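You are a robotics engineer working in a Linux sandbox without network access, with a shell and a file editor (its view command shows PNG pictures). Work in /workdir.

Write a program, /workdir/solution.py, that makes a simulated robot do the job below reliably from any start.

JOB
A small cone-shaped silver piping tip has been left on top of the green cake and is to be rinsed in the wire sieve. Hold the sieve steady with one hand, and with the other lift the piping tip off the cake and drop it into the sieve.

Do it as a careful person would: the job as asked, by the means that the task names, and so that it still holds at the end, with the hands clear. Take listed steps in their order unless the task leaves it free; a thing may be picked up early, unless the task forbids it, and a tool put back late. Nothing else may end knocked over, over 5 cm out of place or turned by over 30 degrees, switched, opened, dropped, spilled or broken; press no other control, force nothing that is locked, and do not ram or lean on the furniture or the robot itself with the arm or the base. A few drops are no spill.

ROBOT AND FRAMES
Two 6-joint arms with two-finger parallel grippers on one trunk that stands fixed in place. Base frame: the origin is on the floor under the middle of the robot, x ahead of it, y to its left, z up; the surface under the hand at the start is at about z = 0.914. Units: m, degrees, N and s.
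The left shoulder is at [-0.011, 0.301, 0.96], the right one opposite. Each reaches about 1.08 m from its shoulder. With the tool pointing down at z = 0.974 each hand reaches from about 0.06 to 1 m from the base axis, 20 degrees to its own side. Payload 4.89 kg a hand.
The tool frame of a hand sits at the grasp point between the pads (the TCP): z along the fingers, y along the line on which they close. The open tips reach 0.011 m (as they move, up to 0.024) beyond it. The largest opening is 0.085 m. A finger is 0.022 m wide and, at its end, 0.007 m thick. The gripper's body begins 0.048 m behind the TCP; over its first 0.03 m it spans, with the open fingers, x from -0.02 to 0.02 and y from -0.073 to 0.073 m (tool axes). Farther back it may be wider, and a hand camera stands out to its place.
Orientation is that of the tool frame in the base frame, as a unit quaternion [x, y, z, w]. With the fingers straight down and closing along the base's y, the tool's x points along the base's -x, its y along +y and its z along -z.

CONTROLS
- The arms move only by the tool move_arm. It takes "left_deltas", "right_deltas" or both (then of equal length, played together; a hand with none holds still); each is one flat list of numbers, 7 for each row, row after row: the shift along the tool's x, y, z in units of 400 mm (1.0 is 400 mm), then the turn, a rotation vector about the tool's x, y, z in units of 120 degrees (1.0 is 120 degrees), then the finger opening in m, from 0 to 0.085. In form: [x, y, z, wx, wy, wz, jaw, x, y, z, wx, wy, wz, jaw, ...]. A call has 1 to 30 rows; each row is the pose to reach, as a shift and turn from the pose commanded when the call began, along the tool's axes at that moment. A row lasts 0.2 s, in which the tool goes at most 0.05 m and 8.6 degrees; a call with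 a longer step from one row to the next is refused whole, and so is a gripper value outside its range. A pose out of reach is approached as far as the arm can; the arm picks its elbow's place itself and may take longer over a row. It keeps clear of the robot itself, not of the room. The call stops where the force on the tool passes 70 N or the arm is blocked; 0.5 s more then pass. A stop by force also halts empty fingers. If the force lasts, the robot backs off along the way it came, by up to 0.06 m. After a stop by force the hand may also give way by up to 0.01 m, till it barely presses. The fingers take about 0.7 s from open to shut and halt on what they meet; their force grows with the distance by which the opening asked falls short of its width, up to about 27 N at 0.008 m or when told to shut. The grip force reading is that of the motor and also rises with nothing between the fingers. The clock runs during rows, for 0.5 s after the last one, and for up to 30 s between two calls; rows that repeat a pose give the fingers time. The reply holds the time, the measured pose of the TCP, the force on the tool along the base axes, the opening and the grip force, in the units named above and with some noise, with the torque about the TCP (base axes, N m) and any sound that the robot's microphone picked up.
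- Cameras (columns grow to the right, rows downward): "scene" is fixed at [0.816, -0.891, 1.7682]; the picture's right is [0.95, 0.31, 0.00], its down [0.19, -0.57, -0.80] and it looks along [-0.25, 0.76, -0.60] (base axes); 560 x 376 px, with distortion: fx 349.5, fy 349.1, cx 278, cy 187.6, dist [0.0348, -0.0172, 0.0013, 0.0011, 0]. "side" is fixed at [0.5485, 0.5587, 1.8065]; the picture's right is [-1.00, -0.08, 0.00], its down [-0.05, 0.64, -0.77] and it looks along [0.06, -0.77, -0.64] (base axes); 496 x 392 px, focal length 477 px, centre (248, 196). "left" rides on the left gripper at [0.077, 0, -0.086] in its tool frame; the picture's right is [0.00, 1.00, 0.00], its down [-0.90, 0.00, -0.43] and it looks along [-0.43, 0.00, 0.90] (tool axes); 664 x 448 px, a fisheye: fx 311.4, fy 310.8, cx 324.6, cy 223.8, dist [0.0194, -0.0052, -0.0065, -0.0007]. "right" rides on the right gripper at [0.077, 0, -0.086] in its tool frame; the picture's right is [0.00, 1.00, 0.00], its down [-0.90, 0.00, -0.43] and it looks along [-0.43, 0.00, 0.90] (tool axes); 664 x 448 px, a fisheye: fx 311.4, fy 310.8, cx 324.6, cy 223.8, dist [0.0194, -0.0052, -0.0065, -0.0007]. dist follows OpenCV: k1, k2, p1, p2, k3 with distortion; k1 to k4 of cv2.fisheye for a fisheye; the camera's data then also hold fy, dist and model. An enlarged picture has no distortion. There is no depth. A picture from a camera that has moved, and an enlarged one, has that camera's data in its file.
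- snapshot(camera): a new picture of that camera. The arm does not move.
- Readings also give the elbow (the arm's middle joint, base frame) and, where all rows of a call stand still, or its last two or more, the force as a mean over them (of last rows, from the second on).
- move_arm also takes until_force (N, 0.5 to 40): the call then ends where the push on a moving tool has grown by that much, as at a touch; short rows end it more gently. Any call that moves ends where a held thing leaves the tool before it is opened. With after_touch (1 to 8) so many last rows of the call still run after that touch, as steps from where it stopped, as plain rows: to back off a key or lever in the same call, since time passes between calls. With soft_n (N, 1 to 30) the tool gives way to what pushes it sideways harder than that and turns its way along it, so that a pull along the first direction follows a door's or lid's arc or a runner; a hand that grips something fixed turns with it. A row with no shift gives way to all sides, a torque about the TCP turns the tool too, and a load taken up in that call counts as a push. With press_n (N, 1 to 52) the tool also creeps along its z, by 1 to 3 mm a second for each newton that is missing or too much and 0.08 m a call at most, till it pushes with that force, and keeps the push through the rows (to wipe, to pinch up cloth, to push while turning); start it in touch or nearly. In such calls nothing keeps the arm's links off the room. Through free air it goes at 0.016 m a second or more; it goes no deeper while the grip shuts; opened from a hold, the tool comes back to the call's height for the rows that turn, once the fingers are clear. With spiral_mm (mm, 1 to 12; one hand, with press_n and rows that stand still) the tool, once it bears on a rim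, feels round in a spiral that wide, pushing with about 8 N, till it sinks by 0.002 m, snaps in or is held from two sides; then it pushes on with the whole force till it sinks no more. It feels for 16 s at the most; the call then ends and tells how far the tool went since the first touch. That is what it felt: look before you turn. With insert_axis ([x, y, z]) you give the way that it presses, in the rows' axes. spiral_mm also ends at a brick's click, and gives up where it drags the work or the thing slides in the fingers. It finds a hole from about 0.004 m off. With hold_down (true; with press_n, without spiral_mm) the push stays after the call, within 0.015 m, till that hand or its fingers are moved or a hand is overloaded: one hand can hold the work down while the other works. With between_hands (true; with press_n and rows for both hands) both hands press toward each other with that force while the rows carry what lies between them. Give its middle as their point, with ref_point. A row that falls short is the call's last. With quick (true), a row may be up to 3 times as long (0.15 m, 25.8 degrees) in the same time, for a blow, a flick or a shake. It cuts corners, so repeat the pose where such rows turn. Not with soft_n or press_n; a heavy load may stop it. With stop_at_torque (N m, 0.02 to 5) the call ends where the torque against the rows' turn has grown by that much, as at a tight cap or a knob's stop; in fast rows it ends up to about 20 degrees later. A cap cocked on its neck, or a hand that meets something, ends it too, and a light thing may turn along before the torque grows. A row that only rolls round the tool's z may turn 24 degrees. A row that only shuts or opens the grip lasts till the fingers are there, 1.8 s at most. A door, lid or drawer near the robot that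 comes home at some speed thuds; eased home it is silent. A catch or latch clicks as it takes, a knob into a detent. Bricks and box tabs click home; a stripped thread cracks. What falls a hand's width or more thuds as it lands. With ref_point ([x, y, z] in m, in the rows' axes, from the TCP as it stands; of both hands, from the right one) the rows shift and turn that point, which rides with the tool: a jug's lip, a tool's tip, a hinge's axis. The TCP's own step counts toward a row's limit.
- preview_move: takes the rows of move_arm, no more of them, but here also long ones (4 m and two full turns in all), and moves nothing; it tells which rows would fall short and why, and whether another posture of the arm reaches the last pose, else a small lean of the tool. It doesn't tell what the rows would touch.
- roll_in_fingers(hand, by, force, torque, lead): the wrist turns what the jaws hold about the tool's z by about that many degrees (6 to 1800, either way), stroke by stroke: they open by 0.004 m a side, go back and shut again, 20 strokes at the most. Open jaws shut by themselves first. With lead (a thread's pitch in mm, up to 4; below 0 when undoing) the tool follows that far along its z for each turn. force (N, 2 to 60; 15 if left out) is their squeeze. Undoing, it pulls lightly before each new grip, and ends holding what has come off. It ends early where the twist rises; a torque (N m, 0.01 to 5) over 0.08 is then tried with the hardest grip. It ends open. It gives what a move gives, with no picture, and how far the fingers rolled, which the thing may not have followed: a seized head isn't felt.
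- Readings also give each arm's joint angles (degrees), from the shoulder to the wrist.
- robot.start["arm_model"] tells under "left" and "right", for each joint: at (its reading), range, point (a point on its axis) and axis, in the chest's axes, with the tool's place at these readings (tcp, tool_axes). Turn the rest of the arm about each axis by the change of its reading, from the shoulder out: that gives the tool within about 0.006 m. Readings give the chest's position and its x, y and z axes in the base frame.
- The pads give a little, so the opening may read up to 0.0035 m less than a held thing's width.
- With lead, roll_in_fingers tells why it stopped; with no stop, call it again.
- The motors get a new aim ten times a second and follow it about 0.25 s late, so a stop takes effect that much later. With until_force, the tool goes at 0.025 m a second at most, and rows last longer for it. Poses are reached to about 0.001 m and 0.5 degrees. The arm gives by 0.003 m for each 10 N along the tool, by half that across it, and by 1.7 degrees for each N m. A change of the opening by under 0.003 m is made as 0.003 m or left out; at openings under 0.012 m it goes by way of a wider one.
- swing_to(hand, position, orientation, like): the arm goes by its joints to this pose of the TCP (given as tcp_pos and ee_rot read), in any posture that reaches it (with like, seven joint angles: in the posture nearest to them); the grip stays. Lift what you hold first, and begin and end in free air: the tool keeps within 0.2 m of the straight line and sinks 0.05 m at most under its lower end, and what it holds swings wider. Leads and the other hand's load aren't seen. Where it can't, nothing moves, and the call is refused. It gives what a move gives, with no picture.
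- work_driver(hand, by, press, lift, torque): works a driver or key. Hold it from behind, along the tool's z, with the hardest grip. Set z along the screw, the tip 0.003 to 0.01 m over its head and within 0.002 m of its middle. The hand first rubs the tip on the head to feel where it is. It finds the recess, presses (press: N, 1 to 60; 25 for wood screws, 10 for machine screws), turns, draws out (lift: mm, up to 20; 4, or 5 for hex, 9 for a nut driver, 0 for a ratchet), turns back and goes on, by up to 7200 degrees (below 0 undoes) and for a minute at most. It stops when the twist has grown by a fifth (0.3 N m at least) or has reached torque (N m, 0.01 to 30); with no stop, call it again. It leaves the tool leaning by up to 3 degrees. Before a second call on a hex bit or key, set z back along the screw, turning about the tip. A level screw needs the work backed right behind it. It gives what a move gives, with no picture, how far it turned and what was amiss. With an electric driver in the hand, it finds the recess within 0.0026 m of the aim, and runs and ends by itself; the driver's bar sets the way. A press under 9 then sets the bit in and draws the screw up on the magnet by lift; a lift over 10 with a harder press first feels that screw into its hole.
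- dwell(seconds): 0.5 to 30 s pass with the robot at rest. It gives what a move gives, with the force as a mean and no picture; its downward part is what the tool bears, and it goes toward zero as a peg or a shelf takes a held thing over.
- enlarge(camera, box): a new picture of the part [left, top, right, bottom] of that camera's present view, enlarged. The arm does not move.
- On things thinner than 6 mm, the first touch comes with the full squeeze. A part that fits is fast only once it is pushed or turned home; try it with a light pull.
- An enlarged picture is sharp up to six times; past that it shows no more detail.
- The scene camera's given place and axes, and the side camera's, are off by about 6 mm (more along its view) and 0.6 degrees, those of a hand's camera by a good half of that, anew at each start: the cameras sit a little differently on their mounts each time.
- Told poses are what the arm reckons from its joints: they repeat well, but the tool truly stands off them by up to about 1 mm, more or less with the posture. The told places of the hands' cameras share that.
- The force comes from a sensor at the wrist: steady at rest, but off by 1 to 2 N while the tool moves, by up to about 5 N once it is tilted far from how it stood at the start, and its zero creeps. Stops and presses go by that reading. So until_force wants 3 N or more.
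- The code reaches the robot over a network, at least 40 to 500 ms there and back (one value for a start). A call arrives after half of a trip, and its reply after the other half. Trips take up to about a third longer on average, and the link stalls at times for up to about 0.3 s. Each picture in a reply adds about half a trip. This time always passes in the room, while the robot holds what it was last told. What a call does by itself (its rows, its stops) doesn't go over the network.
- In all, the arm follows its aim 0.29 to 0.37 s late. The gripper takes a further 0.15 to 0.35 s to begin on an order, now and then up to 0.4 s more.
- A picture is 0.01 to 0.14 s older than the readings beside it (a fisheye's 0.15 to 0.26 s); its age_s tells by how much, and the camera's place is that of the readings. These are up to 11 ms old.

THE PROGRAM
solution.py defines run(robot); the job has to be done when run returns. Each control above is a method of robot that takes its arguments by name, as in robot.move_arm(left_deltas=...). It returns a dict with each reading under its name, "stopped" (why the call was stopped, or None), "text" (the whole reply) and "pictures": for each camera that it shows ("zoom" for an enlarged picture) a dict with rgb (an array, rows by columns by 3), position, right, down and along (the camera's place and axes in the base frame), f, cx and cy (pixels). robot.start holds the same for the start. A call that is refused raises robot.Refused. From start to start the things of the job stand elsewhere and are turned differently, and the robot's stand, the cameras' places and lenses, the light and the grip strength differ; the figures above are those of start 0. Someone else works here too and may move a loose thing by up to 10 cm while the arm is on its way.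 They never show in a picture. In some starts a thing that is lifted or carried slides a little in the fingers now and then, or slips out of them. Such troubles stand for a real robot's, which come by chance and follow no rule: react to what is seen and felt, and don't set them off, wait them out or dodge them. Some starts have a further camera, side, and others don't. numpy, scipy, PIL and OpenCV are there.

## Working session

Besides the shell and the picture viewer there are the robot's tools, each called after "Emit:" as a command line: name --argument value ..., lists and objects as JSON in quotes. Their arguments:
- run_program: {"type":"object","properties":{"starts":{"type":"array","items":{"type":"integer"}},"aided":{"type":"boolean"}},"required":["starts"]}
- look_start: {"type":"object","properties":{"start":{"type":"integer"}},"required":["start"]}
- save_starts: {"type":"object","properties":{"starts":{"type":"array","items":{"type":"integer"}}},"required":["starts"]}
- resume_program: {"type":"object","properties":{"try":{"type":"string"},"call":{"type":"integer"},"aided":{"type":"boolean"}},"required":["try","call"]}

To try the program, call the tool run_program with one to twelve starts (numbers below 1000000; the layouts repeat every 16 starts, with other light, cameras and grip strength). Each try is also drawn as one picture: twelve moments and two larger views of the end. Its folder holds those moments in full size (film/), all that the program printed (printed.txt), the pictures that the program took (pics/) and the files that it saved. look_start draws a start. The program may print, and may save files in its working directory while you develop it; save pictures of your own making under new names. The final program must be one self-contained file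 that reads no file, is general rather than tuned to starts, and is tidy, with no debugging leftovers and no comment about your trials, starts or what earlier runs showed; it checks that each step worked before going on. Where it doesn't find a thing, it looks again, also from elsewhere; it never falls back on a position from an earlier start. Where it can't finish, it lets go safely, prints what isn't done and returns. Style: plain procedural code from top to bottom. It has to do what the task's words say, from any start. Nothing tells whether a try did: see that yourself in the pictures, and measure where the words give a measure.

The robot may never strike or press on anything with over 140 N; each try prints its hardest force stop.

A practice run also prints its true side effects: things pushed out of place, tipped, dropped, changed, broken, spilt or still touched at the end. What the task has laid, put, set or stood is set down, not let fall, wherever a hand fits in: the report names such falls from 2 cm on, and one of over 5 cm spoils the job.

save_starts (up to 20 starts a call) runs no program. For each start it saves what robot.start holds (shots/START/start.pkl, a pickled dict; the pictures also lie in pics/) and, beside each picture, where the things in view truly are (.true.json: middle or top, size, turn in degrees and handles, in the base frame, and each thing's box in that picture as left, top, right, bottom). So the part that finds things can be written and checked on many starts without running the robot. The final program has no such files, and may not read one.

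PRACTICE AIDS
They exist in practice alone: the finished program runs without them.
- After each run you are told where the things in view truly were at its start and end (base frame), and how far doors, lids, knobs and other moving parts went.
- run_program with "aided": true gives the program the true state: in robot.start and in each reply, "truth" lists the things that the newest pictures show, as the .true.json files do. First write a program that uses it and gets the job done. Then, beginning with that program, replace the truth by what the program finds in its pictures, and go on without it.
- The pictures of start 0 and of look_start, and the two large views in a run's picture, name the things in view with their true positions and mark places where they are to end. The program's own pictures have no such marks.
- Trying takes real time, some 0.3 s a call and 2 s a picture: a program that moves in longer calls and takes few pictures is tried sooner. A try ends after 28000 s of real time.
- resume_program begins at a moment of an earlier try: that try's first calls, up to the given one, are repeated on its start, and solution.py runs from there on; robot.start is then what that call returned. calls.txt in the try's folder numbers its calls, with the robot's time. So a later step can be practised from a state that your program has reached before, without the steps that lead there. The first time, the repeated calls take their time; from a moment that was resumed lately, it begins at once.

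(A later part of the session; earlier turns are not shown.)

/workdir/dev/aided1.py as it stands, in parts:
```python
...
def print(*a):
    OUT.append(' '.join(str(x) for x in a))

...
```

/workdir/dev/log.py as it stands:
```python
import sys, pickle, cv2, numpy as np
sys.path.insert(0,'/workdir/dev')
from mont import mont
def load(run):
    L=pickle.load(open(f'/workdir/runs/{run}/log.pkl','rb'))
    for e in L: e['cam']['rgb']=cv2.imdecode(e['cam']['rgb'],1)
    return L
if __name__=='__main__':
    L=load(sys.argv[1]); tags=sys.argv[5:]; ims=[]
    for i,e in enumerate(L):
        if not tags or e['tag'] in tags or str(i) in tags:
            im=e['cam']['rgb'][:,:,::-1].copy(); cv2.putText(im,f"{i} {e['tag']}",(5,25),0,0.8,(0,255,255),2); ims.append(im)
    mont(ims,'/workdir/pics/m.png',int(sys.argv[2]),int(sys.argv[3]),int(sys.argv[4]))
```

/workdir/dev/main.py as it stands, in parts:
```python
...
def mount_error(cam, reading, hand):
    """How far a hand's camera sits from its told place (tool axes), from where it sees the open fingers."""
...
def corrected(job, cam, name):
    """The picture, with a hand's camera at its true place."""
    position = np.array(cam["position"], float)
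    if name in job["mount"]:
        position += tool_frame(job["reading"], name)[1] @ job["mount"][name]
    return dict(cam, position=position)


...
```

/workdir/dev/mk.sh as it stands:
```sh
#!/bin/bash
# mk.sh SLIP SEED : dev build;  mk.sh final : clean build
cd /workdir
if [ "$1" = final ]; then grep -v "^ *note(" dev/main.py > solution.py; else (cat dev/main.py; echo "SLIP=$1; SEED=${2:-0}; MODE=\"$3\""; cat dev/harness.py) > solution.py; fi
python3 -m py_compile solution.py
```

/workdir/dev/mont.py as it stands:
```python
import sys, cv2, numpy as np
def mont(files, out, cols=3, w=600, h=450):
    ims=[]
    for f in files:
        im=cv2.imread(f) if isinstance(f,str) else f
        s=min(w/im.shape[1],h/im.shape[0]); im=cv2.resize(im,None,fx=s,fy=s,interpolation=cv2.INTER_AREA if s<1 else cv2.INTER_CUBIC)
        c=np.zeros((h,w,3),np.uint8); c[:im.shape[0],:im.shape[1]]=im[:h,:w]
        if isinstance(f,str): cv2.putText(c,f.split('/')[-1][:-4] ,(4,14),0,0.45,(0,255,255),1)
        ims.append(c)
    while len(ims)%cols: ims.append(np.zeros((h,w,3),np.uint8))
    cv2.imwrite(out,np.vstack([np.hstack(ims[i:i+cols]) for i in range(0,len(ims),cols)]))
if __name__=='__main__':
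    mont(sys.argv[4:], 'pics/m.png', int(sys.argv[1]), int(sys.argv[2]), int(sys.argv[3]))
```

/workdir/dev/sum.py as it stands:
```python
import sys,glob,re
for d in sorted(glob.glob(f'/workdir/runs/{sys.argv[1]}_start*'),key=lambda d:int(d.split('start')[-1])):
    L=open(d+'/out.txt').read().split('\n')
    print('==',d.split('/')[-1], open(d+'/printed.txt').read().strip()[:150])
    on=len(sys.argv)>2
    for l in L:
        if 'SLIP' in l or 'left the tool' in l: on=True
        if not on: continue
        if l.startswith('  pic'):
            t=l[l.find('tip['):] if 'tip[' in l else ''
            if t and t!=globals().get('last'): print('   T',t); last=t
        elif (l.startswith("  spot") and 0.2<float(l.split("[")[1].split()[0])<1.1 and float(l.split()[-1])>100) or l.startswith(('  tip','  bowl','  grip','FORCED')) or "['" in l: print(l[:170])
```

View /workdir/pics/m.png

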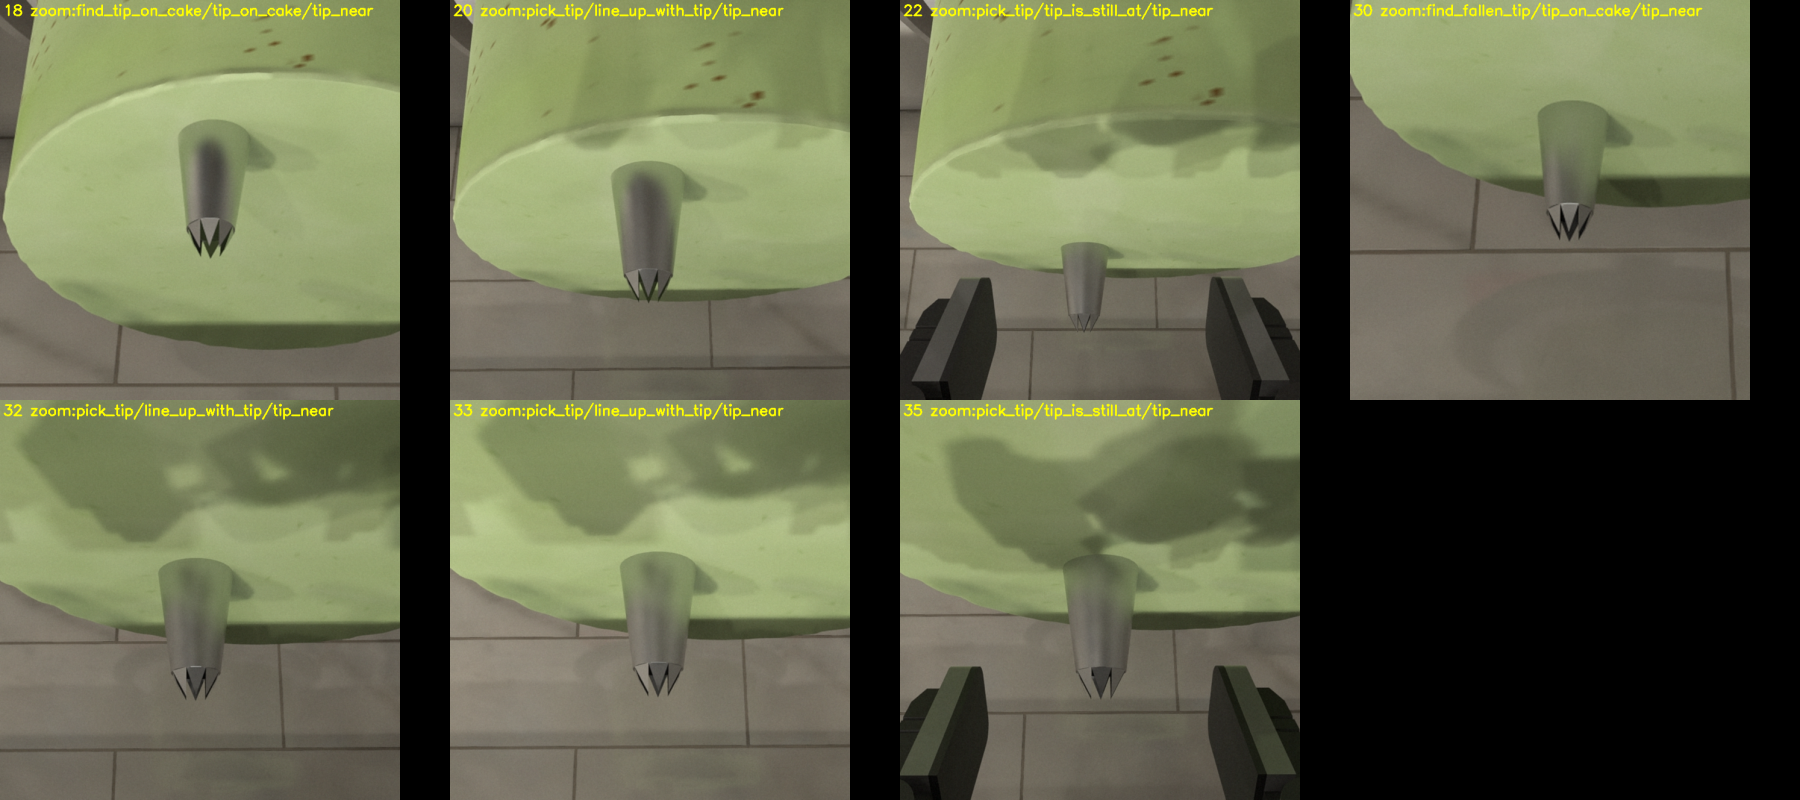

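```bash
cd /workdir && dev/mk.sh None && echo ok
```

```text
ok
```

Emit:
run_program --starts '[37,40,41,42,43,44,45,46,47,48,49,50]' --aided true

```text
start 37: the program ran to its end; ended at 86 s after 55 calls; force stops 0; side effects: none; picture: runs/016_start37/film.png
truly, at the start (base frame, m): sieve middle [0.469, -0.136, 0.96], turned 89.0 degrees; large star piping tip middle [0.815, 0.08, 1.218], turned 19.0 degrees
truly, at the end (base frame, m): sieve middle [0.471, -0.136, 0.96], turned 89.0 degrees; large star piping tip middle [0.49, -0.189, 0.926], turned -163.0 degrees; blue icing smoother middle [0.635, -0.459, 0.915], turned -87.0 degrees; small gold pearl middle [0.655, -0.264, 0.922], turned -90.0 degrees; small gold pearl middle [0.66, -0.272, 0.922], turned -90.0 degrees; small gold pearl middle [0.658, -0.252, 0.922], turned -90.0 degrees; small gold pearl middle [0.662, -0.259, 0.922], turned -90.0 degrees; small gold pearl middle [0.668, -0.269, 0.922], turned -90.0 degrees; small gold pearl middle [0.671, -0.261, 0.922], turned -90.0 degrees; small gold pearl middle [0.677, -0.27, 0.922], turned -90.0 degrees; white pearl dish middle [0.665, -0.24, 0.924], turned -90.0 degrees; small gold pearl middle [0.679, -0.26, 0.922], turned -90.0 degrees; small gold pearl middle [0.684, -0.267, 0.922], turned -90.0 degrees; small gold pearl middle [0.676, -0.24, 0.922], turned -90.0 degrees; small gold pearl middle [0.688, -0.251, 0.922], turned -90.0 degrees; large gold pearl middle [0.752, -0.351, 0.925], turned -90.0 degrees
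truly, parts that move: turntable platter turns from 0 (shut) to 360 (open) degrees: 0 at the start, 0 to 0 on the way, 0 at the end
Done: the piping tip lies in the sieve.

start 40: the program ran to its end; ended at 86 s after 55 calls; force stops 0; side effects: none; picture: runs/016_start40/film.png
truly, at the start (base frame, m): sieve middle [0.464, -0.024, 0.96], turned -93.0 degrees; large star piping tip middle [0.829, 0.173, 1.218], turned 131.0 degrees
truly, at the end (base frame, m): sieve middle [0.464, -0.024, 0.96], turned -93.0 degrees; large star piping tip middle [0.471, 0.012, 0.929], turned 23.0 degrees; small gold pearl middle [0.658, -0.252, 0.922], turned -90.0 degrees; white pearl dish middle [0.665, -0.24, 0.924], turned -90.0 degrees; small gold pearl middle [0.666, -0.243, 0.922], turned -90.0 degrees; small gold pearl middle [0.666, -0.252, 0.922], turned -90.0 degrees; small gold pearl middle [0.676, -0.24, 0.922], turned -90.0 degrees; small gold pearl middle [0.681, -0.247, 0.922], turned -90.0 degrees; small gold pearl middle [0.687, -0.241, 0.922], turned -90.0 degrees; pink icing comb middle [0.63, 0.0, 0.915], turned -90.0 degrees; blue icing smoother middle [0.635, -0.459, 0.915], turned -87.0 degrees; green cake middle [0.835, 0.103, 1.122], turned -90.0 degrees; small paint bowl middle [0.678, 0.279, 0.937], turned -90.0 degrees; large gold pearl middle [0.761, -0.327, 0.925], turned -90.0 degrees; large gold pearl middle [0.752, -0.351, 0.925], turned -90.0 degrees; large gold pearl middle [0.763, -0.343, 0.925], turned -90.0 degrees
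truly, parts that move: turntable platter turns from 0 (shut) to 360 (open) degrees: 0 at the start, 0 to 0 on the way, -0 at the end; wooden paint brush bristles turns from 0 (shut) to 55 (open) degrees: 0.3 at the start, 0.3 to 0.3 on the way, 0.3 at the end
Done: the piping tip lies in the sieve.

start 41: the program ran to its end; ended at 88 s after 55 calls; force stops 0; side effects: none; picture: runs/016_start41/film.png
truly, at the start (base frame, m): sieve middle [0.536, -0.137, 0.96], turned 93.0 degrees; large star piping tip middle [0.887, 0.206, 1.218], turned 47.0 degrees
truly, at the end (base frame, m): sieve middle [0.536, -0.137, 0.96], turned 93.0 degrees; large star piping tip middle [0.562, -0.192, 0.927], turned -164.0 degrees; blue icing smoother middle [0.735, -0.409, 0.915], turned -87.0 degrees; small gold pearl middle [0.758, -0.202, 0.922], turned -90.0 degrees; small gold pearl middle [0.777, -0.22, 0.922], turned -90.0 degrees; white pearl dish middle [0.765, -0.19, 0.924], turned -90.0 degrees; large gold pearl middle [0.852, -0.301, 0.925], turned -90.0 degrees; large gold pearl middle [0.863, -0.293, 0.925], turned -90.0 degrees; large gold pearl middle [0.862, -0.277, 0.925], turned -90.0 degrees; grey pearl dish middle [0.865, -0.295, 0.924], turned -90.0 degrees; large gold pearl middle [0.871, -0.305, 0.925], turned -90.0 degrees; pink icing comb middle [0.73, 0.05, 0.915], turned -90.0 degrees; large gold pearl middle [0.877, -0.287, 0.925], turned -90.0 degrees; large gold pearl middle [0.875, -0.273, 0.925], turned -90.0 degrees; large gold pearl middle [0.885, -0.299, 0.925], turned -90.0 degrees; ramekin middle [0.925, -0.51, 0.937], turned -90.0 degrees
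truly, parts that move: turntable platter turns from 0 (shut) to 360 (open) degrees: 0 at the start, -0.1 to 0 on the way, -0.1 at the end
Done: the piping tip lies in the sieve.

start 42: the program ran to its end; ended at 81 s after 55 calls; force stops 0; side effects: none; picture: runs/016_start42/film.png
truly, at the start (base frame, m): sieve middle [0.515, -0.17, 0.96], turned 87.0 degrees; large star piping tip middle [0.818, 0.213, 1.218], turned 114.0 degrees
truly, at the end (base frame, m): sieve middle [0.515, -0.17, 0.96], turned 87.0 degrees; large star piping tip middle [0.537, -0.225, 0.927], turned 163.0 degrees; blue icing smoother middle [0.685, -0.359, 0.915], turned -87.0 degrees; white pearl dish middle [0.715, -0.14, 0.924], turned -90.0 degrees; large gold pearl middle [0.802, -0.251, 0.925], turned -90.0 degrees; large gold pearl middle [0.813, -0.243, 0.925], turned -90.0 degrees; large gold pearl middle [0.821, -0.255, 0.925], turned -90.0 degrees; grey pearl dish middle [0.815, -0.245, 0.924], turned -90.0 degrees; large gold pearl middle [0.812, -0.227, 0.925], turned -90.0 degrees; large gold pearl middle [0.827, -0.237, 0.925], turned -90.0 degrees; large gold pearl middle [0.825, -0.223, 0.925], turned -90.0 degrees; large gold pearl middle [0.835, -0.249, 0.925], turned -90.0 degrees; pink icing comb middle [0.68, 0.1, 0.915], turned -90.0 degrees; ramekin middle [0.875, -0.46, 0.937], turned -90.0 degrees
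truly, parts that move: turntable platter turns from 0 (shut) to 360 (open) degrees: 0 at the start, 0 to 0 on the way, -0 at the end
Done: the piping tip lies in the sieve.

start 43: the program ran to its end; ended at 81 s after 55 calls; force stops 0; side effects: none; picture: runs/016_start43/film.png
truly, at the start (base frame, m): sieve middle [0.574, -0.106, 0.96], turned -91.0 degrees; large star piping tip middle [0.91, 0.147, 1.218], turned -47.0 degrees
truly, at the end (base frame, m): sieve middle [0.571, -0.106, 0.96], turned -92.0 degrees; large star piping tip middle [0.568, -0.067, 0.928], turned 175.0 degrees; blue icing smoother middle [0.735, -0.359, 0.915], turned -87.0 degrees; small gold pearl middle [0.756, -0.164, 0.922], turned -90.0 degrees; small gold pearl middle [0.758, -0.152, 0.922], turned -90.0 degrees; small gold pearl middle [0.768, -0.169, 0.922], turned -90.0 degrees; small gold pearl middle [0.771, -0.161, 0.922], turned -90.0 degrees; small gold pearl middle [0.777, -0.17, 0.922], turned -90.0 degrees; white pearl dish middle [0.765, -0.14, 0.924], turned -90.0 degrees; small gold pearl middle [0.779, -0.16, 0.922], turned -90.0 degrees; small gold pearl middle [0.784, -0.167, 0.922], turned -90.0 degrees; small gold pearl middle [0.776, -0.14, 0.922], turned -90.0 degrees; small gold pearl middle [0.788, -0.151, 0.922], turned -90.0 degrees; pink icing comb middle [0.73, 0.1, 0.915], turned -90.0 degrees; large gold pearl middle [0.852, -0.251, 0.925], turned -90.0 degrees; large gold pearl middle [0.862, -0.227, 0.925], turned -90.0 degrees
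truly, parts that move: turntable platter turns from 0 (shut) to 360 (open) degrees: 0 at the start, 0 to 0 on the way, 0 at the end
Done: the piping tip lies in the sieve.

start 44: the program ran to its end; ended at 75 s after 55 calls; force stops 0; side effects: none; picture: runs/016_start44/film.png
truly, at the start (base frame, m): sieve middle [0.496, -0.201, 0.96], turned 100.0 degrees; large star piping tip middle [0.849, 0.14, 1.218], turned 44.0 degrees
truly, at the end (base frame, m): sieve middle [0.498, -0.201, 0.96], turned 101.0 degrees; large star piping tip middle [0.53, -0.252, 0.926], turned -159.0 degrees; blue icing smoother middle [0.685, -0.459, 0.915], turned -87.0 degrees; small gold pearl middle [0.705, -0.264, 0.922], turned -90.0 degrees; small gold pearl middle [0.718, -0.269, 0.922], turned -90.0 degrees; small gold pearl middle [0.708, -0.252, 0.922], turned -90.0 degrees; small gold pearl middle [0.727, -0.27, 0.922], turned -90.0 degrees; small gold pearl middle [0.734, -0.267, 0.922], turned -90.0 degrees; small gold pearl middle [0.729, -0.26, 0.922], turned -90.0 degrees; white pearl dish middle [0.715, -0.24, 0.924], turned -90.0 degrees; small gold pearl middle [0.726, -0.24, 0.922], turned -90.0 degrees; large gold pearl middle [0.802, -0.351, 0.925], turned -90.0 degrees; large gold pearl middle [0.813, -0.343, 0.925], turned -90.0 degrees; large gold pearl middle [0.811, -0.327, 0.925], turned -90.0 degrees; grey pearl dish middle [0.815, -0.345, 0.924], turned -90.0 degrees; large gold pearl middle [0.821, -0.355, 0.925], turned -90.0 degrees
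truly, parts that move: turntable platter turns from 0 (shut) to 360 (open) degrees: 0 at the start, 0 to 0 on the way, 0 at the end
Done: the piping tip lies in the sieve.

start 45: the program ran to its end; ended at 77 s after 55 calls; force stops 0; side effects: none; picture: runs/016_start45/film.png
truly, at the start (base frame, m): sieve middle [0.484, -0.159, 0.96], turned 98.0 degrees; large star piping tip middle [0.815, 0.15, 1.218], turned 12.0 degrees
truly, at the end (base frame, m): sieve middle [0.486, -0.159, 0.96], turned 98.0 degrees; large star piping tip middle [0.516, -0.21, 0.926], turned -155.0 degrees; blue icing smoother middle [0.685, -0.409, 0.915], turned -87.0 degrees; small gold pearl middle [0.708, -0.202, 0.922], turned -90.0 degrees; white pearl dish middle [0.715, -0.19, 0.924], turned -90.0 degrees; small gold pearl middle [0.726, -0.19, 0.922], turned -90.0 degrees; large gold pearl middle [0.802, -0.301, 0.925], turned -90.0 degrees; large gold pearl middle [0.813, -0.293, 0.925], turned -90.0 degrees; large gold pearl middle [0.812, -0.277, 0.925], turned -90.0 degrees; grey pearl dish middle [0.815, -0.295, 0.924], turned -90.0 degrees; large gold pearl middle [0.821, -0.305, 0.925], turned -90.0 degrees; large gold pearl middle [0.827, -0.287, 0.925], turned -90.0 degrees; large gold pearl middle [0.825, -0.273, 0.925], turned -90.0 degrees; large gold pearl middle [0.835, -0.299, 0.925], turned -90.0 degrees; pink icing comb middle [0.68, 0.05, 0.915], turned -90.0 degrees; ramekin middle [0.875, -0.51, 0.937], turned -90.0 degrees
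truly, parts that move: turntable platter turns from 0 (shut) to 360 (open) degrees: 0 at the start, -0.2 to 0 on the way, -0.2 at the end
Done: the piping tip lies in the sieve.

start 46: the program ran to its end; ended at 85 s after 59 calls; force stops 0; side effects: none; picture: runs/016_start46/film.png
truly, at the start (base frame, m): sieve middle [0.504, -0.222, 0.96], turned 98.0 degrees; large star piping tip middle [0.846, 0.165, 1.218], turned 126.0 degrees
truly, at the end (base frame, m): sieve middle [0.506, -0.222, 0.96], turned 97.0 degrees; large star piping tip middle [0.535, -0.273, 0.926], turned 27.0 degrees; blue icing smoother middle [0.685, -0.459, 0.915], turned -87.0 degrees; white pearl dish middle [0.715, -0.24, 0.924], turned -90.0 degrees; large gold pearl middle [0.802, -0.351, 0.925], turned -90.0 degrees; large gold pearl middle [0.813, -0.343, 0.925], turned -90.0 degrees; grey pearl dish middle [0.815, -0.345, 0.924], turned -90.0 degrees; large gold pearl middle [0.821, -0.355, 0.925], turned -90.0 degrees; large gold pearl middle [0.811, -0.327, 0.925], turned -90.0 degrees; large gold pearl middle [0.827, -0.337, 0.925], turned -90.0 degrees; large gold pearl middle [0.835, -0.349, 0.925], turned -90.0 degrees; large gold pearl middle [0.825, -0.323, 0.925], turned -90.0 degrees; ramekin middle [0.875, -0.56, 0.937], turned -90.0 degrees; pink icing comb middle [0.68, 0.0, 0.915], turned -90.0 degrees; pink sugar flower middle [0.938, -0.456, 0.922], turned -57.0 degrees
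truly, parts that move: turntable platter turns from 0 (shut) to 360 (open) degrees: 0 at the start, 0 to 0 on the way, -0 at the end
Done: the piping tip lies in the sieve.

start 47: the program ran to its end; ended at 105 s after 55 calls; force stops 0; side effects: none; picture: runs/016_start47/film.png
truly, at the start (base frame, m): sieve middle [0.456, 0.065, 0.96], turned -87.0 degrees; large star piping tip middle [0.865, 0.17, 1.218], turned -111.0 degrees
truly, at the end (base frame, m): sieve middle [0.454, 0.065, 0.96], turned -88.0 degrees; large star piping tip middle [0.447, 0.101, 0.928], turned -152.0 degrees; pink icing comb middle [0.68, 0.05, 0.915], turned -90.0 degrees; white pearl dish middle [0.715, -0.19, 0.924], turned -90.0 degrees; small paint bowl middle [0.728, 0.329, 0.937], turned -90.0 degrees; blue icing smoother middle [0.685, -0.409, 0.915], turned -87.0 degrees; large gold pearl middle [0.812, -0.277, 0.925], turned -90.0 degrees; large gold pearl middle [0.802, -0.301, 0.925], turned -90.0 degrees; large gold pearl middle [0.813, -0.293, 0.925], turned -90.0 degrees; large gold pearl middle [0.825, -0.273, 0.925], turned -90.0 degrees; grey pearl dish middle [0.815, -0.295, 0.924], turned -90.0 degrees; green cake middle [0.885, 0.153, 1.122], turned -90.0 degrees; large gold pearl middle [0.835, -0.299, 0.925], turned -90.0 degrees
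truly, parts that move: turntable platter turns from 0 (shut) to 360 (open) degrees: 0 at the start, -0.1 to 0 on the way, -0.1 at the end; wooden paint brush bristles turns from 0 (shut) to 55 (open) degrees: 0.3 at the start, 0.3 to 0.3 on the way, 0.3 at the end
Done: the piping tip lies in the sieve.

start 48: the program ran to its end; ended at 93 s after 55 calls; force stops 0; side effects: none; picture: runs/016_start48/film.png
truly, at the start (base frame, m): sieve middle [0.476, -0.314, 0.96], turned -95.0 degrees; large star piping tip middle [0.819, 0.083, 1.218], turned 45.0 degrees
truly, at the end (base frame, m): sieve middle [0.475, -0.313, 0.96], turned -96.0 degrees; large star piping tip middle [0.477, -0.272, 0.928], turned 22.0 degrees; blue icing smoother middle [0.685, -0.459, 0.915], turned -87.0 degrees; white pearl dish middle [0.715, -0.24, 0.924], turned -90.0 degrees; pink icing comb middle [0.68, 0.0, 0.915], turned -90.0 degrees; large gold pearl middle [0.802, -0.351, 0.925], turned -90.0 degrees; large gold pearl middle [0.813, -0.342, 0.925], turned -90.0 degrees; grey pearl dish middle [0.815, -0.345, 0.924], turned -90.0 degrees; large gold pearl middle [0.822, -0.355, 0.925], turned -90.0 degrees; large gold pearl middle [0.812, -0.327, 0.925], turned -90.0 degrees; large gold pearl middle [0.827, -0.337, 0.925], turned -90.0 degrees; large gold pearl middle [0.835, -0.349, 0.925], turned -90.0 degrees; large gold pearl middle [0.825, -0.322, 0.925], turned -90.0 degrees; ramekin middle [0.875, -0.56, 0.937], turned -90.0 degrees
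truly, parts that move: turntable platter turns from 0 (shut) to 360 (open) degrees: 0 at the start, -0.1 to 0 on the way, -0.1 at the end
Done: the piping tip lies in the sieve.

start 49: the program ran to its end; ended at 75 s after 55 calls; force stops 0; side effects: none; picture: runs/016_start49/film.png
truly, at the start (base frame, m): sieve middle [0.464, -0.146, 0.96], turned -81.0 degrees; large star piping tip middle [0.859, 0.109, 1.218], turned -2.0 degrees
truly, at the end (base frame, m): sieve middle [0.464, -0.146, 0.96], turned -81.0 degrees; large star piping tip middle [0.443, -0.08, 0.94], turned -63.0 degrees; blue icing smoother middle [0.685, -0.409, 0.915], turned -87.0 degrees; small gold pearl middle [0.706, -0.214, 0.922], turned -90.0 degrees; small gold pearl middle [0.71, -0.221, 0.922], turned -90.0 degrees; small gold pearl middle [0.708, -0.202, 0.922], turned -90.0 degrees; small gold pearl middle [0.712, -0.209, 0.922], turned -90.0 degrees; small gold pearl middle [0.718, -0.219, 0.922], turned -90.0 degrees; small gold pearl middle [0.716, -0.201, 0.922], turned -90.0 degrees; small gold pearl middle [0.721, -0.211, 0.922], turned -90.0 degrees; small gold pearl middle [0.727, -0.22, 0.922], turned -90.0 degrees; small gold pearl middle [0.716, -0.193, 0.922], turned -90.0 degrees; white pearl dish middle [0.715, -0.19, 0.924], turned -90.0 degrees; small gold pearl middle [0.725, -0.203, 0.922], turned -90.0 degrees; small gold pearl middle [0.729, -0.21, 0.922], turned -90.0 degrees; small gold pearl middle [0.734, -0.217, 0.922], turned -90.0 degrees
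truly, parts that move: turntable platter turns from 0 (shut) to 360 (open) degrees: 0 at the start, 0 to 0 on the way, -0 at the end
Done: the piping tip lies in the sieve.

start 50: the program ran to its end; ended at 75 s after 55 calls; force stops 0; side effects: none; picture: runs/016_start50/film.png
truly, at the start (base frame, m): sieve middle [0.502, -0.286, 0.96], turned -80.0 degrees; large star piping tip middle [0.832, 0.174, 1.218], turned 126.0 degrees
truly, at the end (base frame, m): sieve middle [0.502, -0.286, 0.96], turned -80.0 degrees; large star piping tip middle [0.492, -0.248, 0.928], turned 10.0 degrees; blue icing smoother middle [0.685, -0.409, 0.915], turned -87.0 degrees; large gold pearl middle [0.802, -0.301, 0.925], turned -90.0 degrees; white pearl dish middle [0.715, -0.19, 0.924], turned -90.0 degrees; large gold pearl middle [0.813, -0.293, 0.925], turned -90.0 degrees; large gold pearl middle [0.821, -0.305, 0.925], turned -90.0 degrees; grey pearl dish middle [0.815, -0.295, 0.924], turned -90.0 degrees; large gold pearl middle [0.812, -0.277, 0.925], turned -90.0 degrees; large gold pearl middle [0.827, -0.287, 0.925], turned -90.0 degrees; large gold pearl middle [0.835, -0.299, 0.925], turned -90.0 degrees; large gold pearl middle [0.825, -0.273, 0.925], turned -90.0 degrees; ramekin middle [0.875, -0.51, 0.937], turned -90.0 degrees; pink icing comb middle [0.68, 0.05, 0.915], turned -90.0 degrees; pink sugar flower middle [0.938, -0.406, 0.922], turned -57.0 degrees
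truly, parts that move: turntable platter turns from 0 (shut) to 360 (open) degrees: 0 at the start, -0.1 to 0 on the way, -0.1 at the end
Done: the piping tip lies in the sieve.
```

```bash
cd /workdir && dev/mk.sh None 0 tilt && echo ok
```

```text
ok
```

Emit:
run_program --starts '[37,9,16,31,36,43]' --aided true

```text
start 37: the program ran to its end; ended at 106 s after 59 calls; force stops 0; side effects: none; picture: runs/017_start37/film.png
truly, at the start (base frame, m): sieve middle [0.469, -0.136, 0.96], turned 89.0 degrees; large star piping tip middle [0.815, 0.08, 1.218], turned 19.0 degrees
truly, at the end (base frame, m): sieve middle [0.471, -0.124, 0.953], turned 91.0 degrees; large star piping tip middle [0.472, -0.179, 0.932], turned 10.0 degrees; small gold pearl middle [0.655, -0.264, 0.922], turned -90.0 degrees; small gold pearl middle [0.66, -0.272, 0.922], turned -90.0 degrees; small gold pearl middle [0.658, -0.252, 0.922], turned -90.0 degrees; small gold pearl middle [0.662, -0.259, 0.922], turned -90.0 degrees; small gold pearl middle [0.668, -0.269, 0.922], turned -90.0 degrees; small gold pearl middle [0.666, -0.252, 0.922], turned -90.0 degrees; small gold pearl middle [0.671, -0.261, 0.922], turned -90.0 degrees; blue icing smoother middle [0.635, -0.459, 0.915], turned -87.0 degrees; small gold pearl middle [0.666, -0.243, 0.922], turned -90.0 degrees; small gold pearl middle [0.677, -0.27, 0.922], turned -90.0 degrees; white pearl dish middle [0.665, -0.24, 0.924], turned -90.0 degrees; small gold pearl middle [0.675, -0.253, 0.922], turned -90.0 degrees; small gold pearl middle [0.679, -0.26, 0.922], turned -90.0 degrees; small gold pearl middle [0.684, -0.267, 0.922], turned -90.0 degrees
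truly, parts that move: turntable platter turns from 0 (shut) to 360 (open) degrees: 0 at the start, 0 to 0 on the way, 0 at the end
Done: the piping tip lies in the sieve.

start 9: the program ran to its end; ended at 27 s after 10 calls; force stops 0; side effects: none; picture: runs/017_start9/film.png
truly, at the start (base frame, m): sieve middle [0.536, -0.137, 0.96], turned 93.0 degrees; large star piping tip middle [0.887, 0.206, 1.218], turned 47.0 degrees
truly, at the end (base frame, m): sieve middle [0.533, -0.125, 0.953], turned 93.0 degrees; large star piping tip middle [0.887, 0.206, 1.218], turned 47.0 degrees
truly, parts that move: turntable platter turns from 0 (shut) to 360 (open) degrees: 0 at the start, 0 to 0 on the way, 0 at the end
Not done: the piping tip is not known to be in the sieve, because the sieve was not found.

start 16: the program ran to its end; ended at 107 s after 59 calls; force stops 0; side effects: none; picture: runs/017_start16/film.png
truly, at the start (base frame, m): sieve middle [0.476, -0.314, 0.96], turned -95.0 degrees; large star piping tip middle [0.819, 0.083, 1.218], turned 45.0 degrees
truly, at the end (base frame, m): sieve middle [0.478, -0.326, 0.953], turned -96.0 degrees; large star piping tip middle [0.486, -0.294, 0.929], turned 63.0 degrees; blue icing smoother middle [0.685, -0.459, 0.915], turned -87.0 degrees; white pearl dish middle [0.715, -0.24, 0.924], turned -90.0 degrees; large gold pearl middle [0.802, -0.351, 0.925], turned -90.0 degrees; pink icing comb middle [0.68, 0.0, 0.915], turned -90.0 degrees; large gold pearl middle [0.813, -0.343, 0.925], turned -90.0 degrees; grey pearl dish middle [0.815, -0.345, 0.924], turned -90.0 degrees; large gold pearl middle [0.821, -0.355, 0.925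], turned -90.0 degrees; large gold pearl middle [0.811, -0.327, 0.925], turned -90.0 degrees; large gold pearl middle [0.827, -0.337, 0.925], turned -90.0 degrees; large gold pearl middle [0.835, -0.349, 0.925], turned -90.0 degrees; large gold pearl middle [0.825, -0.323, 0.925], turned -90.0 degrees; ramekin middle [0.875, -0.56, 0.937], turned -90.0 degrees
truly, parts that move: turntable platter turns from 0 (shut) to 360 (open) degrees: 0 at the start, 0 to 0.1 on the way, 0.1 at the end
Done: the piping tip lies in the sieve.

start 31: the program ran to its end; ended at 319 s after 194 calls; force stops 0; side effects: tip was dragged, not carried; picture: runs/017_start31/film.png
truly, at the start (base frame, m): sieve middle [0.456, 0.065, 0.96], turned -87.0 degrees; large star piping tip middle [0.865, 0.17, 1.218], turned -111.0 degrees
truly, at the end (base frame, m): sieve middle [0.453, 0.053, 0.953], turned -87.0 degrees; large star piping tip middle [0.931, 0.186, 1.218], turned -97.0 degrees; small gold pearl middle [0.708, -0.202, 0.922], turned -90.0 degrees; white pearl dish middle [0.715, -0.19, 0.924], turned -90.0 degrees; small gold pearl middle [0.716, -0.193, 0.922], turned -90.0 degrees; pink icing comb middle [0.68, 0.05, 0.915], turned -90.0 degrees; small paint bowl middle [0.728, 0.329, 0.937], turned -90.0 degrees; small gold pearl middle [0.726, -0.19, 0.922], turned -90.0 degrees; small gold pearl middle [0.731, -0.197, 0.922], turned -90.0 degrees; small gold pearl middle [0.737, -0.191, 0.922], turned -90.0 degrees; small gold pearl middle [0.745, -0.195, 0.922], turned -90.0 degrees; blue icing smoother middle [0.685, -0.409, 0.915], turned -87.0 degrees; cake board middle [0.882, 0.151, 1.045], turned -90.0 degrees; turntable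 platter middle [0.881, 0.145, 1.037], turned to -0.0 degrees (shut 0.0, open 360.0); green cake middle [0.885, 0.153, 1.122], turned -90.0 degrees; wide black brush bristles middle [0.67, 0.549, 0.92], turned to 0.4 degrees (shut 0.0, open 55.0)
truly, parts that move: turntable platter turns from 0 (shut) to 360 (open) degrees: 0 at the start, 0 to 0 on the way, -0 at the end; wooden paint brush bristles turns from 0 (shut) to 55 (open) degrees: 0.3 at the start, 0.3 to 0.3 on the way, 0.3 at the end; wide black brush bristles turns from 0 (shut) to 55 (open) degrees: 0.4 at the start, 0.4 to 0.4 on the way, 0.4 at the end; top tool cabinet drawer slides from 0 (shut) to 475 (open) mm: 0 at the start, 0 to 0 on the way, 0 at the end; fine red brush bristles turns from 0 (shut) to 55 (open) degrees: 0.3 at the start, 0.3 to 0.3 on the way, 0.3 at the end
Not done: the piping tip is not known to be in the sieve, because the piping tip could not be brought to the sieve.

start 36: the program ran to its end; ended at 109 s after 60 calls; force stops 0; side effects: none; picture: runs/017_start36/film.png
truly, at the start (base frame, m): sieve middle [0.426, -0.234, 0.96], turned 106.0 degrees; large star piping tip middle [0.765, 0.161, 1.218], turned -115.0 degrees
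truly, at the end (base frame, m): sieve middle [0.42, -0.223, 0.953], turned 106.0 degrees; large star piping tip middle [0.435, -0.276, 0.933], turned -150.0 degrees; blue icing smoother middle [0.635, -0.409, 0.915], turned -87.0 degrees; white pearl dish middle [0.665, -0.19, 0.924], turned -90.0 degrees; large gold pearl middle [0.752, -0.301, 0.925], turned -90.0 degrees; large gold pearl middle [0.763, -0.293, 0.925], turned -90.0 degrees; large gold pearl middle [0.771, -0.305, 0.925], turned -90.0 degrees; grey pearl dish middle [0.765, -0.295, 0.924], turned -90.0 degrees; large gold pearl middle [0.762, -0.277, 0.925], turned -90.0 degrees; large gold pearl middle [0.777, -0.287, 0.925], turned -90.0 degrees; large gold pearl middle [0.785, -0.299, 0.925], turned -90.0 degrees; large gold pearl middle [0.775, -0.273, 0.925], turned -90.0 degrees; ramekin middle [0.825, -0.51, 0.937], turned -90.0 degrees; pink icing comb middle [0.63, 0.05, 0.915], turned -90.0 degrees
truly, parts that move: turntable platter turns from 0 (shut) to 360 (open) degrees: 0 at the start, -0.1 to 0 on the way, -0.1 at the end
Done: the piping tip lies in the sieve.

start 43: the program ran to its end; ended at 104 s after 60 calls; force stops 0; side effects: none; picture: runs/017_start43/film.png
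truly, at the start (base frame, m): sieve middle [0.574, -0.106, 0.96], turned -91.0 degrees; large star piping tip middle [0.91, 0.147, 1.218], turned -47.0 degrees
truly, at the end (base frame, m): sieve middle [0.568, -0.118, 0.953], turned -91.0 degrees; large star piping tip middle [0.576, -0.083, 0.929], turned -109.0 degrees; blue icing smoother middle [0.735, -0.359, 0.915], turned -87.0 degrees; small gold pearl middle [0.758, -0.152, 0.922], turned -90.0 degrees; white pearl dish middle [0.765, -0.14, 0.924], turned -90.0 degrees; small gold pearl middle [0.776, -0.14, 0.922], turned -90.0 degrees; large gold pearl middle [0.852, -0.251, 0.925], turned -90.0 degrees; large gold pearl middle [0.863, -0.242, 0.925], turned -90.0 degrees; large gold pearl middle [0.862, -0.227, 0.925], turned -90.0 degrees; grey pearl dish middle [0.865, -0.245, 0.924], turned -90.0 degrees; large gold pearl middle [0.872, -0.255, 0.925], turned -90.0 degrees; pink icing comb middle [0.73, 0.1, 0.915], turned -90.0 degrees; large gold pearl middle [0.877, -0.237, 0.925], turned -90.0 degrees; large gold pearl middle [0.875, -0.222, 0.925], turned -90.0 degrees; large gold pearl middle [0.885, -0.249, 0.925], turned -90.0 degrees; ramekin middle [0.925, -0.46, 0.937], turned -90.0 degrees
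truly, parts that move: turntable platter turns from 0 (shut) to 360 (open) degrees: 0 at the start, 0 to 0 on the way, -0 at the end
Done: the piping tip lies in the sieve.
```

```bash
cd /workdir && python3 dev/sum.py 017 all | awk '/== 017_start31/,/== 017_start36/' | grep -v spot | head -50; grep -E "pick_tip \[" runs/017_start31/out.txt | head -20 | cut -c1-200; grep "  sieve" runs/017_start9/out.txt
```

```text
== 017_start31 Not done: the piping tip is not known to be in the sieve, because the piping tip could not be brought to the sieve.
   T tip[0.865, 0.17, 1.218]y-111.0t0
  tip [0.857 0.1705 1.197] None 0.6453
  grip [0.8548 0.1705 1.226 0 45] 0.055
  tip [0.8615 0.17 1.197] None 0.5553
  grip [0.8593 0.17 1.226 0 45] 0.055
   T tip[0.931, 0.186, 1.218]y-97.0t0
  tip [0.9226 0.1856 1.197] None 0.5406 [0.8965 0.1576 1.197] -37 0.1913
  bowl 0
  tip [0.9228 0.1863 1.197] None 0.5442 [0.9263 0.1578 1.197] -41 0.3302
  grip [0.9206 0.1863 1.226 0 45] 0.055
  tip [0.9253 0.1866 1.197] None 0.5166 [0.9552 0.1585 1.197] -103.5 0.3257
  grip [0.9231 0.1866 1.226 0 45] 0.055
  tip [0.9043 0.1861 1.197] None 0.3192 [0.9552 0.1578 1.197] -105 0.2872
  bowl 0
  tip [0.9226 0.1862 1.197] None 0.554
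  grip [0.9204 0.1862 1.226 0 45] 0.055
  tip [0.9261 0.1864 1.197] None 0.5369 [0.9571 0.1582 1.197] -103.5 0.3212
  grip [0.9239 0.1864 1.226 0 45] 0.055
  tip [0.9051 0.1858 1.197] None 0.3153 [0.9555 0.1588 1.197] -102 0.2951
  bowl 0
  tip [0.796 0.6288 0.914] None 0.1439 [0.8022 0.6745 0.914] -167.5 0.2569
  tip [0.7878 0.5525 0.914] None 0.0228 [0.7865 0.6017 0.914] -106 0.07406
  tip [0.7614 0.5021 0.914] None 0.02299 [0.6856 0.5423 0.914] 108 0.1129
  tip [1.089 0.4599 0.914] None 0.01378 [1.065 0.4689 0.914] -64.5 0.0605
  tip [1.036 0.4437 0.914] None 0.02058 [1.061 0.3868 0.914] 64.5 0.07014
  tip [0.9231 0.1865 1.197] None 0.5626
  grip [0.9209 0.1865 1.226 0 45] 0.055
  tip [0.9256 0.1864 1.197] None 0.5429 [0.9235 0.1592 1.197] -41.5 0.2918
  grip [0.9234 0.1864 1.226 0 45] 0.055
  tip [0.9061 0.186 1.197] None 0.3062 [0.9566 0.1577 1.197] -105 0.278
  bowl 0
  tip [0.9219 0.1859 1.197] None 0.5463 [0.9192 0.1594 1.197] -37 0.2381
  grip [0.9197 0.1859 1.226 0 45] 0.055
  tip [0.9254 0.1864 1.197] None 0.5118 [0.9558 0.1584 1.197] -105 0.3089
  grip [0.9232 0.1864 1.226 0 45] 0.055
  tip [0.9044 0.1861 1.197] None 0.307 [0.9556 0.1584 1.197] -103.5 0.2881
  bowl 0
  tip [0.9199 0.1861 1.197] None 0.5512
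  grip [0.9177 0.1861 1.226 0 45] 0.055
  tip [0.9254 0.1863 1.197] None 0.5199 [0.9554 0.1583 1.197] -100.5 0.332
  grip [0.9232 0.1863 1.226 0 45] 0.055
  tip [0.9054 0.1865 1.197] None 0.3075 [0.9566 0.1578 1.197] -105 0.2717
  bowl 0
  tip [0.4665 0.2196 0.914] None 0.2728 [0.4662 0.2246 0.914] 88 0.4116
== 017_start36 Done: the piping tip lies in the sieve.
59.2 l pick_tip [0.8027, 0.171, 1.2796] w0.0551 
60.9 l pick_tip [0.8275, 0.1699, 1.2573] w0.0551 
66.5 l pick_tip [0.8274, 0.1699, 1.2574] w0.0551 
68.2 l pick_tip [0.8062, 0.1697, 1.2789] w0.0551 
100.0 l pick_tip [0.8421, 0.1859, 1.2794] w0.0551 
101.7 l pick_tip [0.8751, 0.186, 1.258] w0.0551 
109.7 l pick_tip [0.8752, 0.1863, 1.2578] w0.0551 
111.4 l pick_tip [0.8421, 0.1862, 1.2786] w0.0551 
140.1 l pick_tip [0.8423, 0.1861, 1.2791] w0.0551 
141.7 l pick_tip [0.8753, 0.1861, 1.2574] w0.0551 
147.7 l pick_tip [0.8752, 0.1861, 1.2576] w0.0551 
149.5 l pick_tip [0.8424, 0.1863, 1.2788] w0.0551 
212.7 l pick_tip [0.8426, 0.187, 1.2798] w0.0551 
214.4 l pick_tip [0.8751, 0.186, 1.2581] w0.0551 
220.6 l pick_tip [0.8751, 0.1863, 1.258] w0.0551 
222.3 l pick_tip [0.8422, 0.1864, 1.278] w0.0551 
254.1 l pick_tip [0.8428, 0.1861, 1.2797] w0.0551 
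255.8 l pick_tip [0.8744, 0.1868, 1.2572] w0.0551 
261.4 l pick_tip [0.8743, 0.1868, 1.2574] w0.0551 
263.1 l pick_tip [0.8426, 0.1862, 1.2785] w0.0551 
  sieve [0.924 0.2555 -146.5 21.3] 0.1303
  sieve [0.971 0.567 -157.2 21.3] 0.1206
  sieve [0.531 -0.1755 92.25 21.3] 0.2497
  sieve [0.834 0.1835 -64.25 6.3] 0.177
```

```bash
cd /workdir && grep -E "pic .*zoom.*tip_near|^  tip" runs/017_start31/out.txt | cut -c1-75 | sed -n '7,12p;52,70p'; python3 dev/log.py 017_start31 4 450 400 $(grep -E "pic .*zoom.*tip_near" runs/017_start31/out.txt | awk '{print $2}' | sed -n '3,6p;25,28p' | tr '\n' ' ')
```

```text
  pic 32 zoom:find_tip_on_cake/tip_on_cake/tip_near eve[0.454, 0.053, 0.953
  tip [0.9228 0.1863 1.197] None 0.5442 [0.9263 0.1578 1.197] -41 0.3302
  pic 34 zoom:pick_tip/line_up_with_tip/tip_near eve[0.454, 0.053, 0.953]y-
  tip [0.9253 0.1866 1.197] None 0.5166 [0.9552 0.1585 1.197] -103.5 0.3257
  pic 36 zoom:pick_tip/tip_is_still_at/tip_near eve[0.454, 0.053, 0.953]y-8
  tip [0.9043 0.1861 1.197] None 0.3192 [0.9552 0.1578 1.197] -105 0.2872
```

View /workdir/pics/m.png

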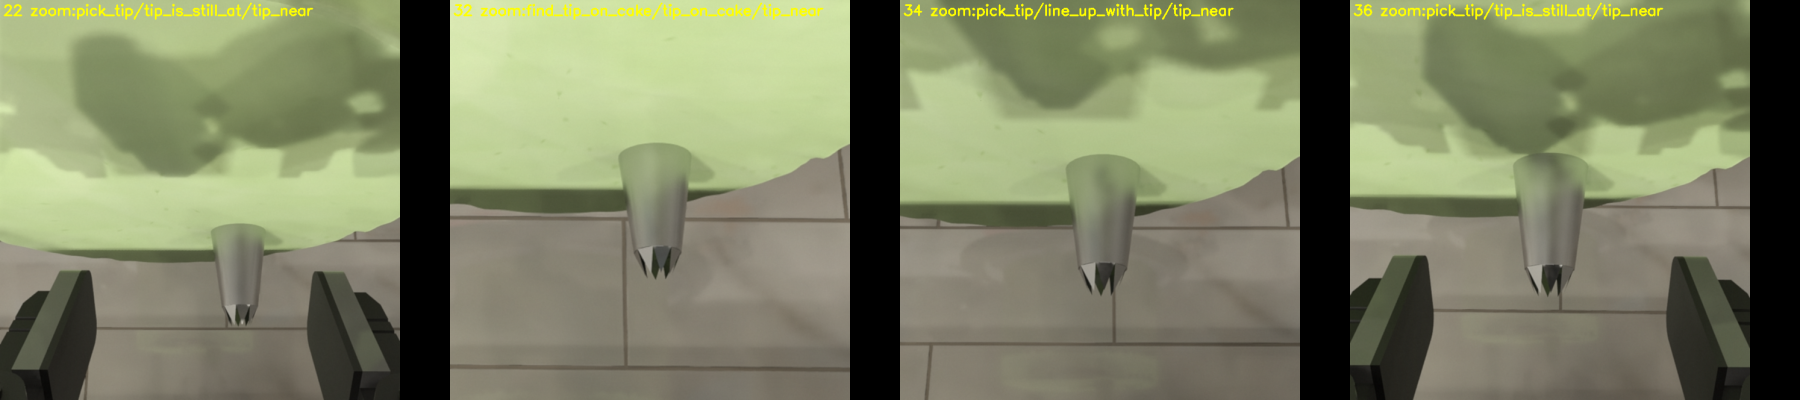

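```bash
cd /workdir && ls runs | sed 's/_start.*//' | uniq -c | tr '\n' ' '; cat > dev/mkset.py <<'E'
import sys,glob,os,pickle
sys.path.insert(0,'/workdir/dev')
import numpy as np, cv2
import main as M
from log import load
S=[]
for d in sorted(glob.glob('/workdir/runs/0*_start*')):
    try: L=load(os.path.basename(d))
    except Exception: continue
    if not L or 'read' not in L[0] or not isinstance(L[0]['truth'],dict): continue
    mount={}
    for e in L:
        h=e['tag'].split(':')[0]
        if h=='left' and h not in mount and e['read'][h+'_grip_width']>0.083: mount[h]=M.mount_error(e['cam'],e['read'],h)
    if not mount: continue
    seen=[]
    for i,e in enumerate(L):
        if e['tag'].startswith('zoom') and 'tip_near' in e['tag']:
            t=e['truth'].get('large star piping tip') or L[i-1]['truth'].get('large star piping tip')
            c=M.corrected(dict(mount=mount,reading=e['read']),e['cam'],'left')
            key=np.r_[c['position'],c['along'],t['centre'] if t else [0,0,0]]
            if any(np.abs(key-k).max()<0.004 for k in seen): continue
            seen.append(key)
            c['rgb']=cv2.imencode('.png',c['rgb'])[1]
            S.append(dict(run=os.path.basename(d),i=i,tag=e['tag'],cam=c,tip=t))
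pickle.dump(S,open('/workdir/dev/tipset.pkl','wb'))
print(len(S))
import collections
print(collections.Counter((None if s['tip'] is None else (round(s['tip']['centre'][2],2), s['tip']['tilt']>30)) for s in S))
print(S[0]['tip'],{k:v for k,v in S[0]['cam'].items() if k!='rgb'})
E
time python3 dev/mkset.py
```

```text
      1 002       2 003      12 004       1 005       4 006      12 007       8 008       8 009       1 010       4 011       4 012       4 013      12 014      12 015      12 016       6 017 281
Counter({(1.22, False): 259, (0.92, True): 16, (1.21, True): 4, (0.01, True): 1, (0.94, False): 1})
{'name': 'large star piping tip', 'centre': [0.819, 0.083, 1.218], 'size': [0.025, 0.025, 0.042], 'yaw': 45.0, 'tilt': 0, 'foot_top_z': [1.197, 1.239]} {'position': array([0.47730735, 0.09872588, 1.42229149]), 'right': array([ 7.0e-04,  1.0e+00, -1.9e-03]), 'down': array([0.6784, 0.0009, 0.7347]), 'along': array([ 0.7347, -0.0018, -0.6784]), 'f': 2150.8, 'cx': 431.3, 'cy': -115.9, 'age_s': 0.24}
real	0m42.261s
user	0m50.246s
sys	0m2.318s
```

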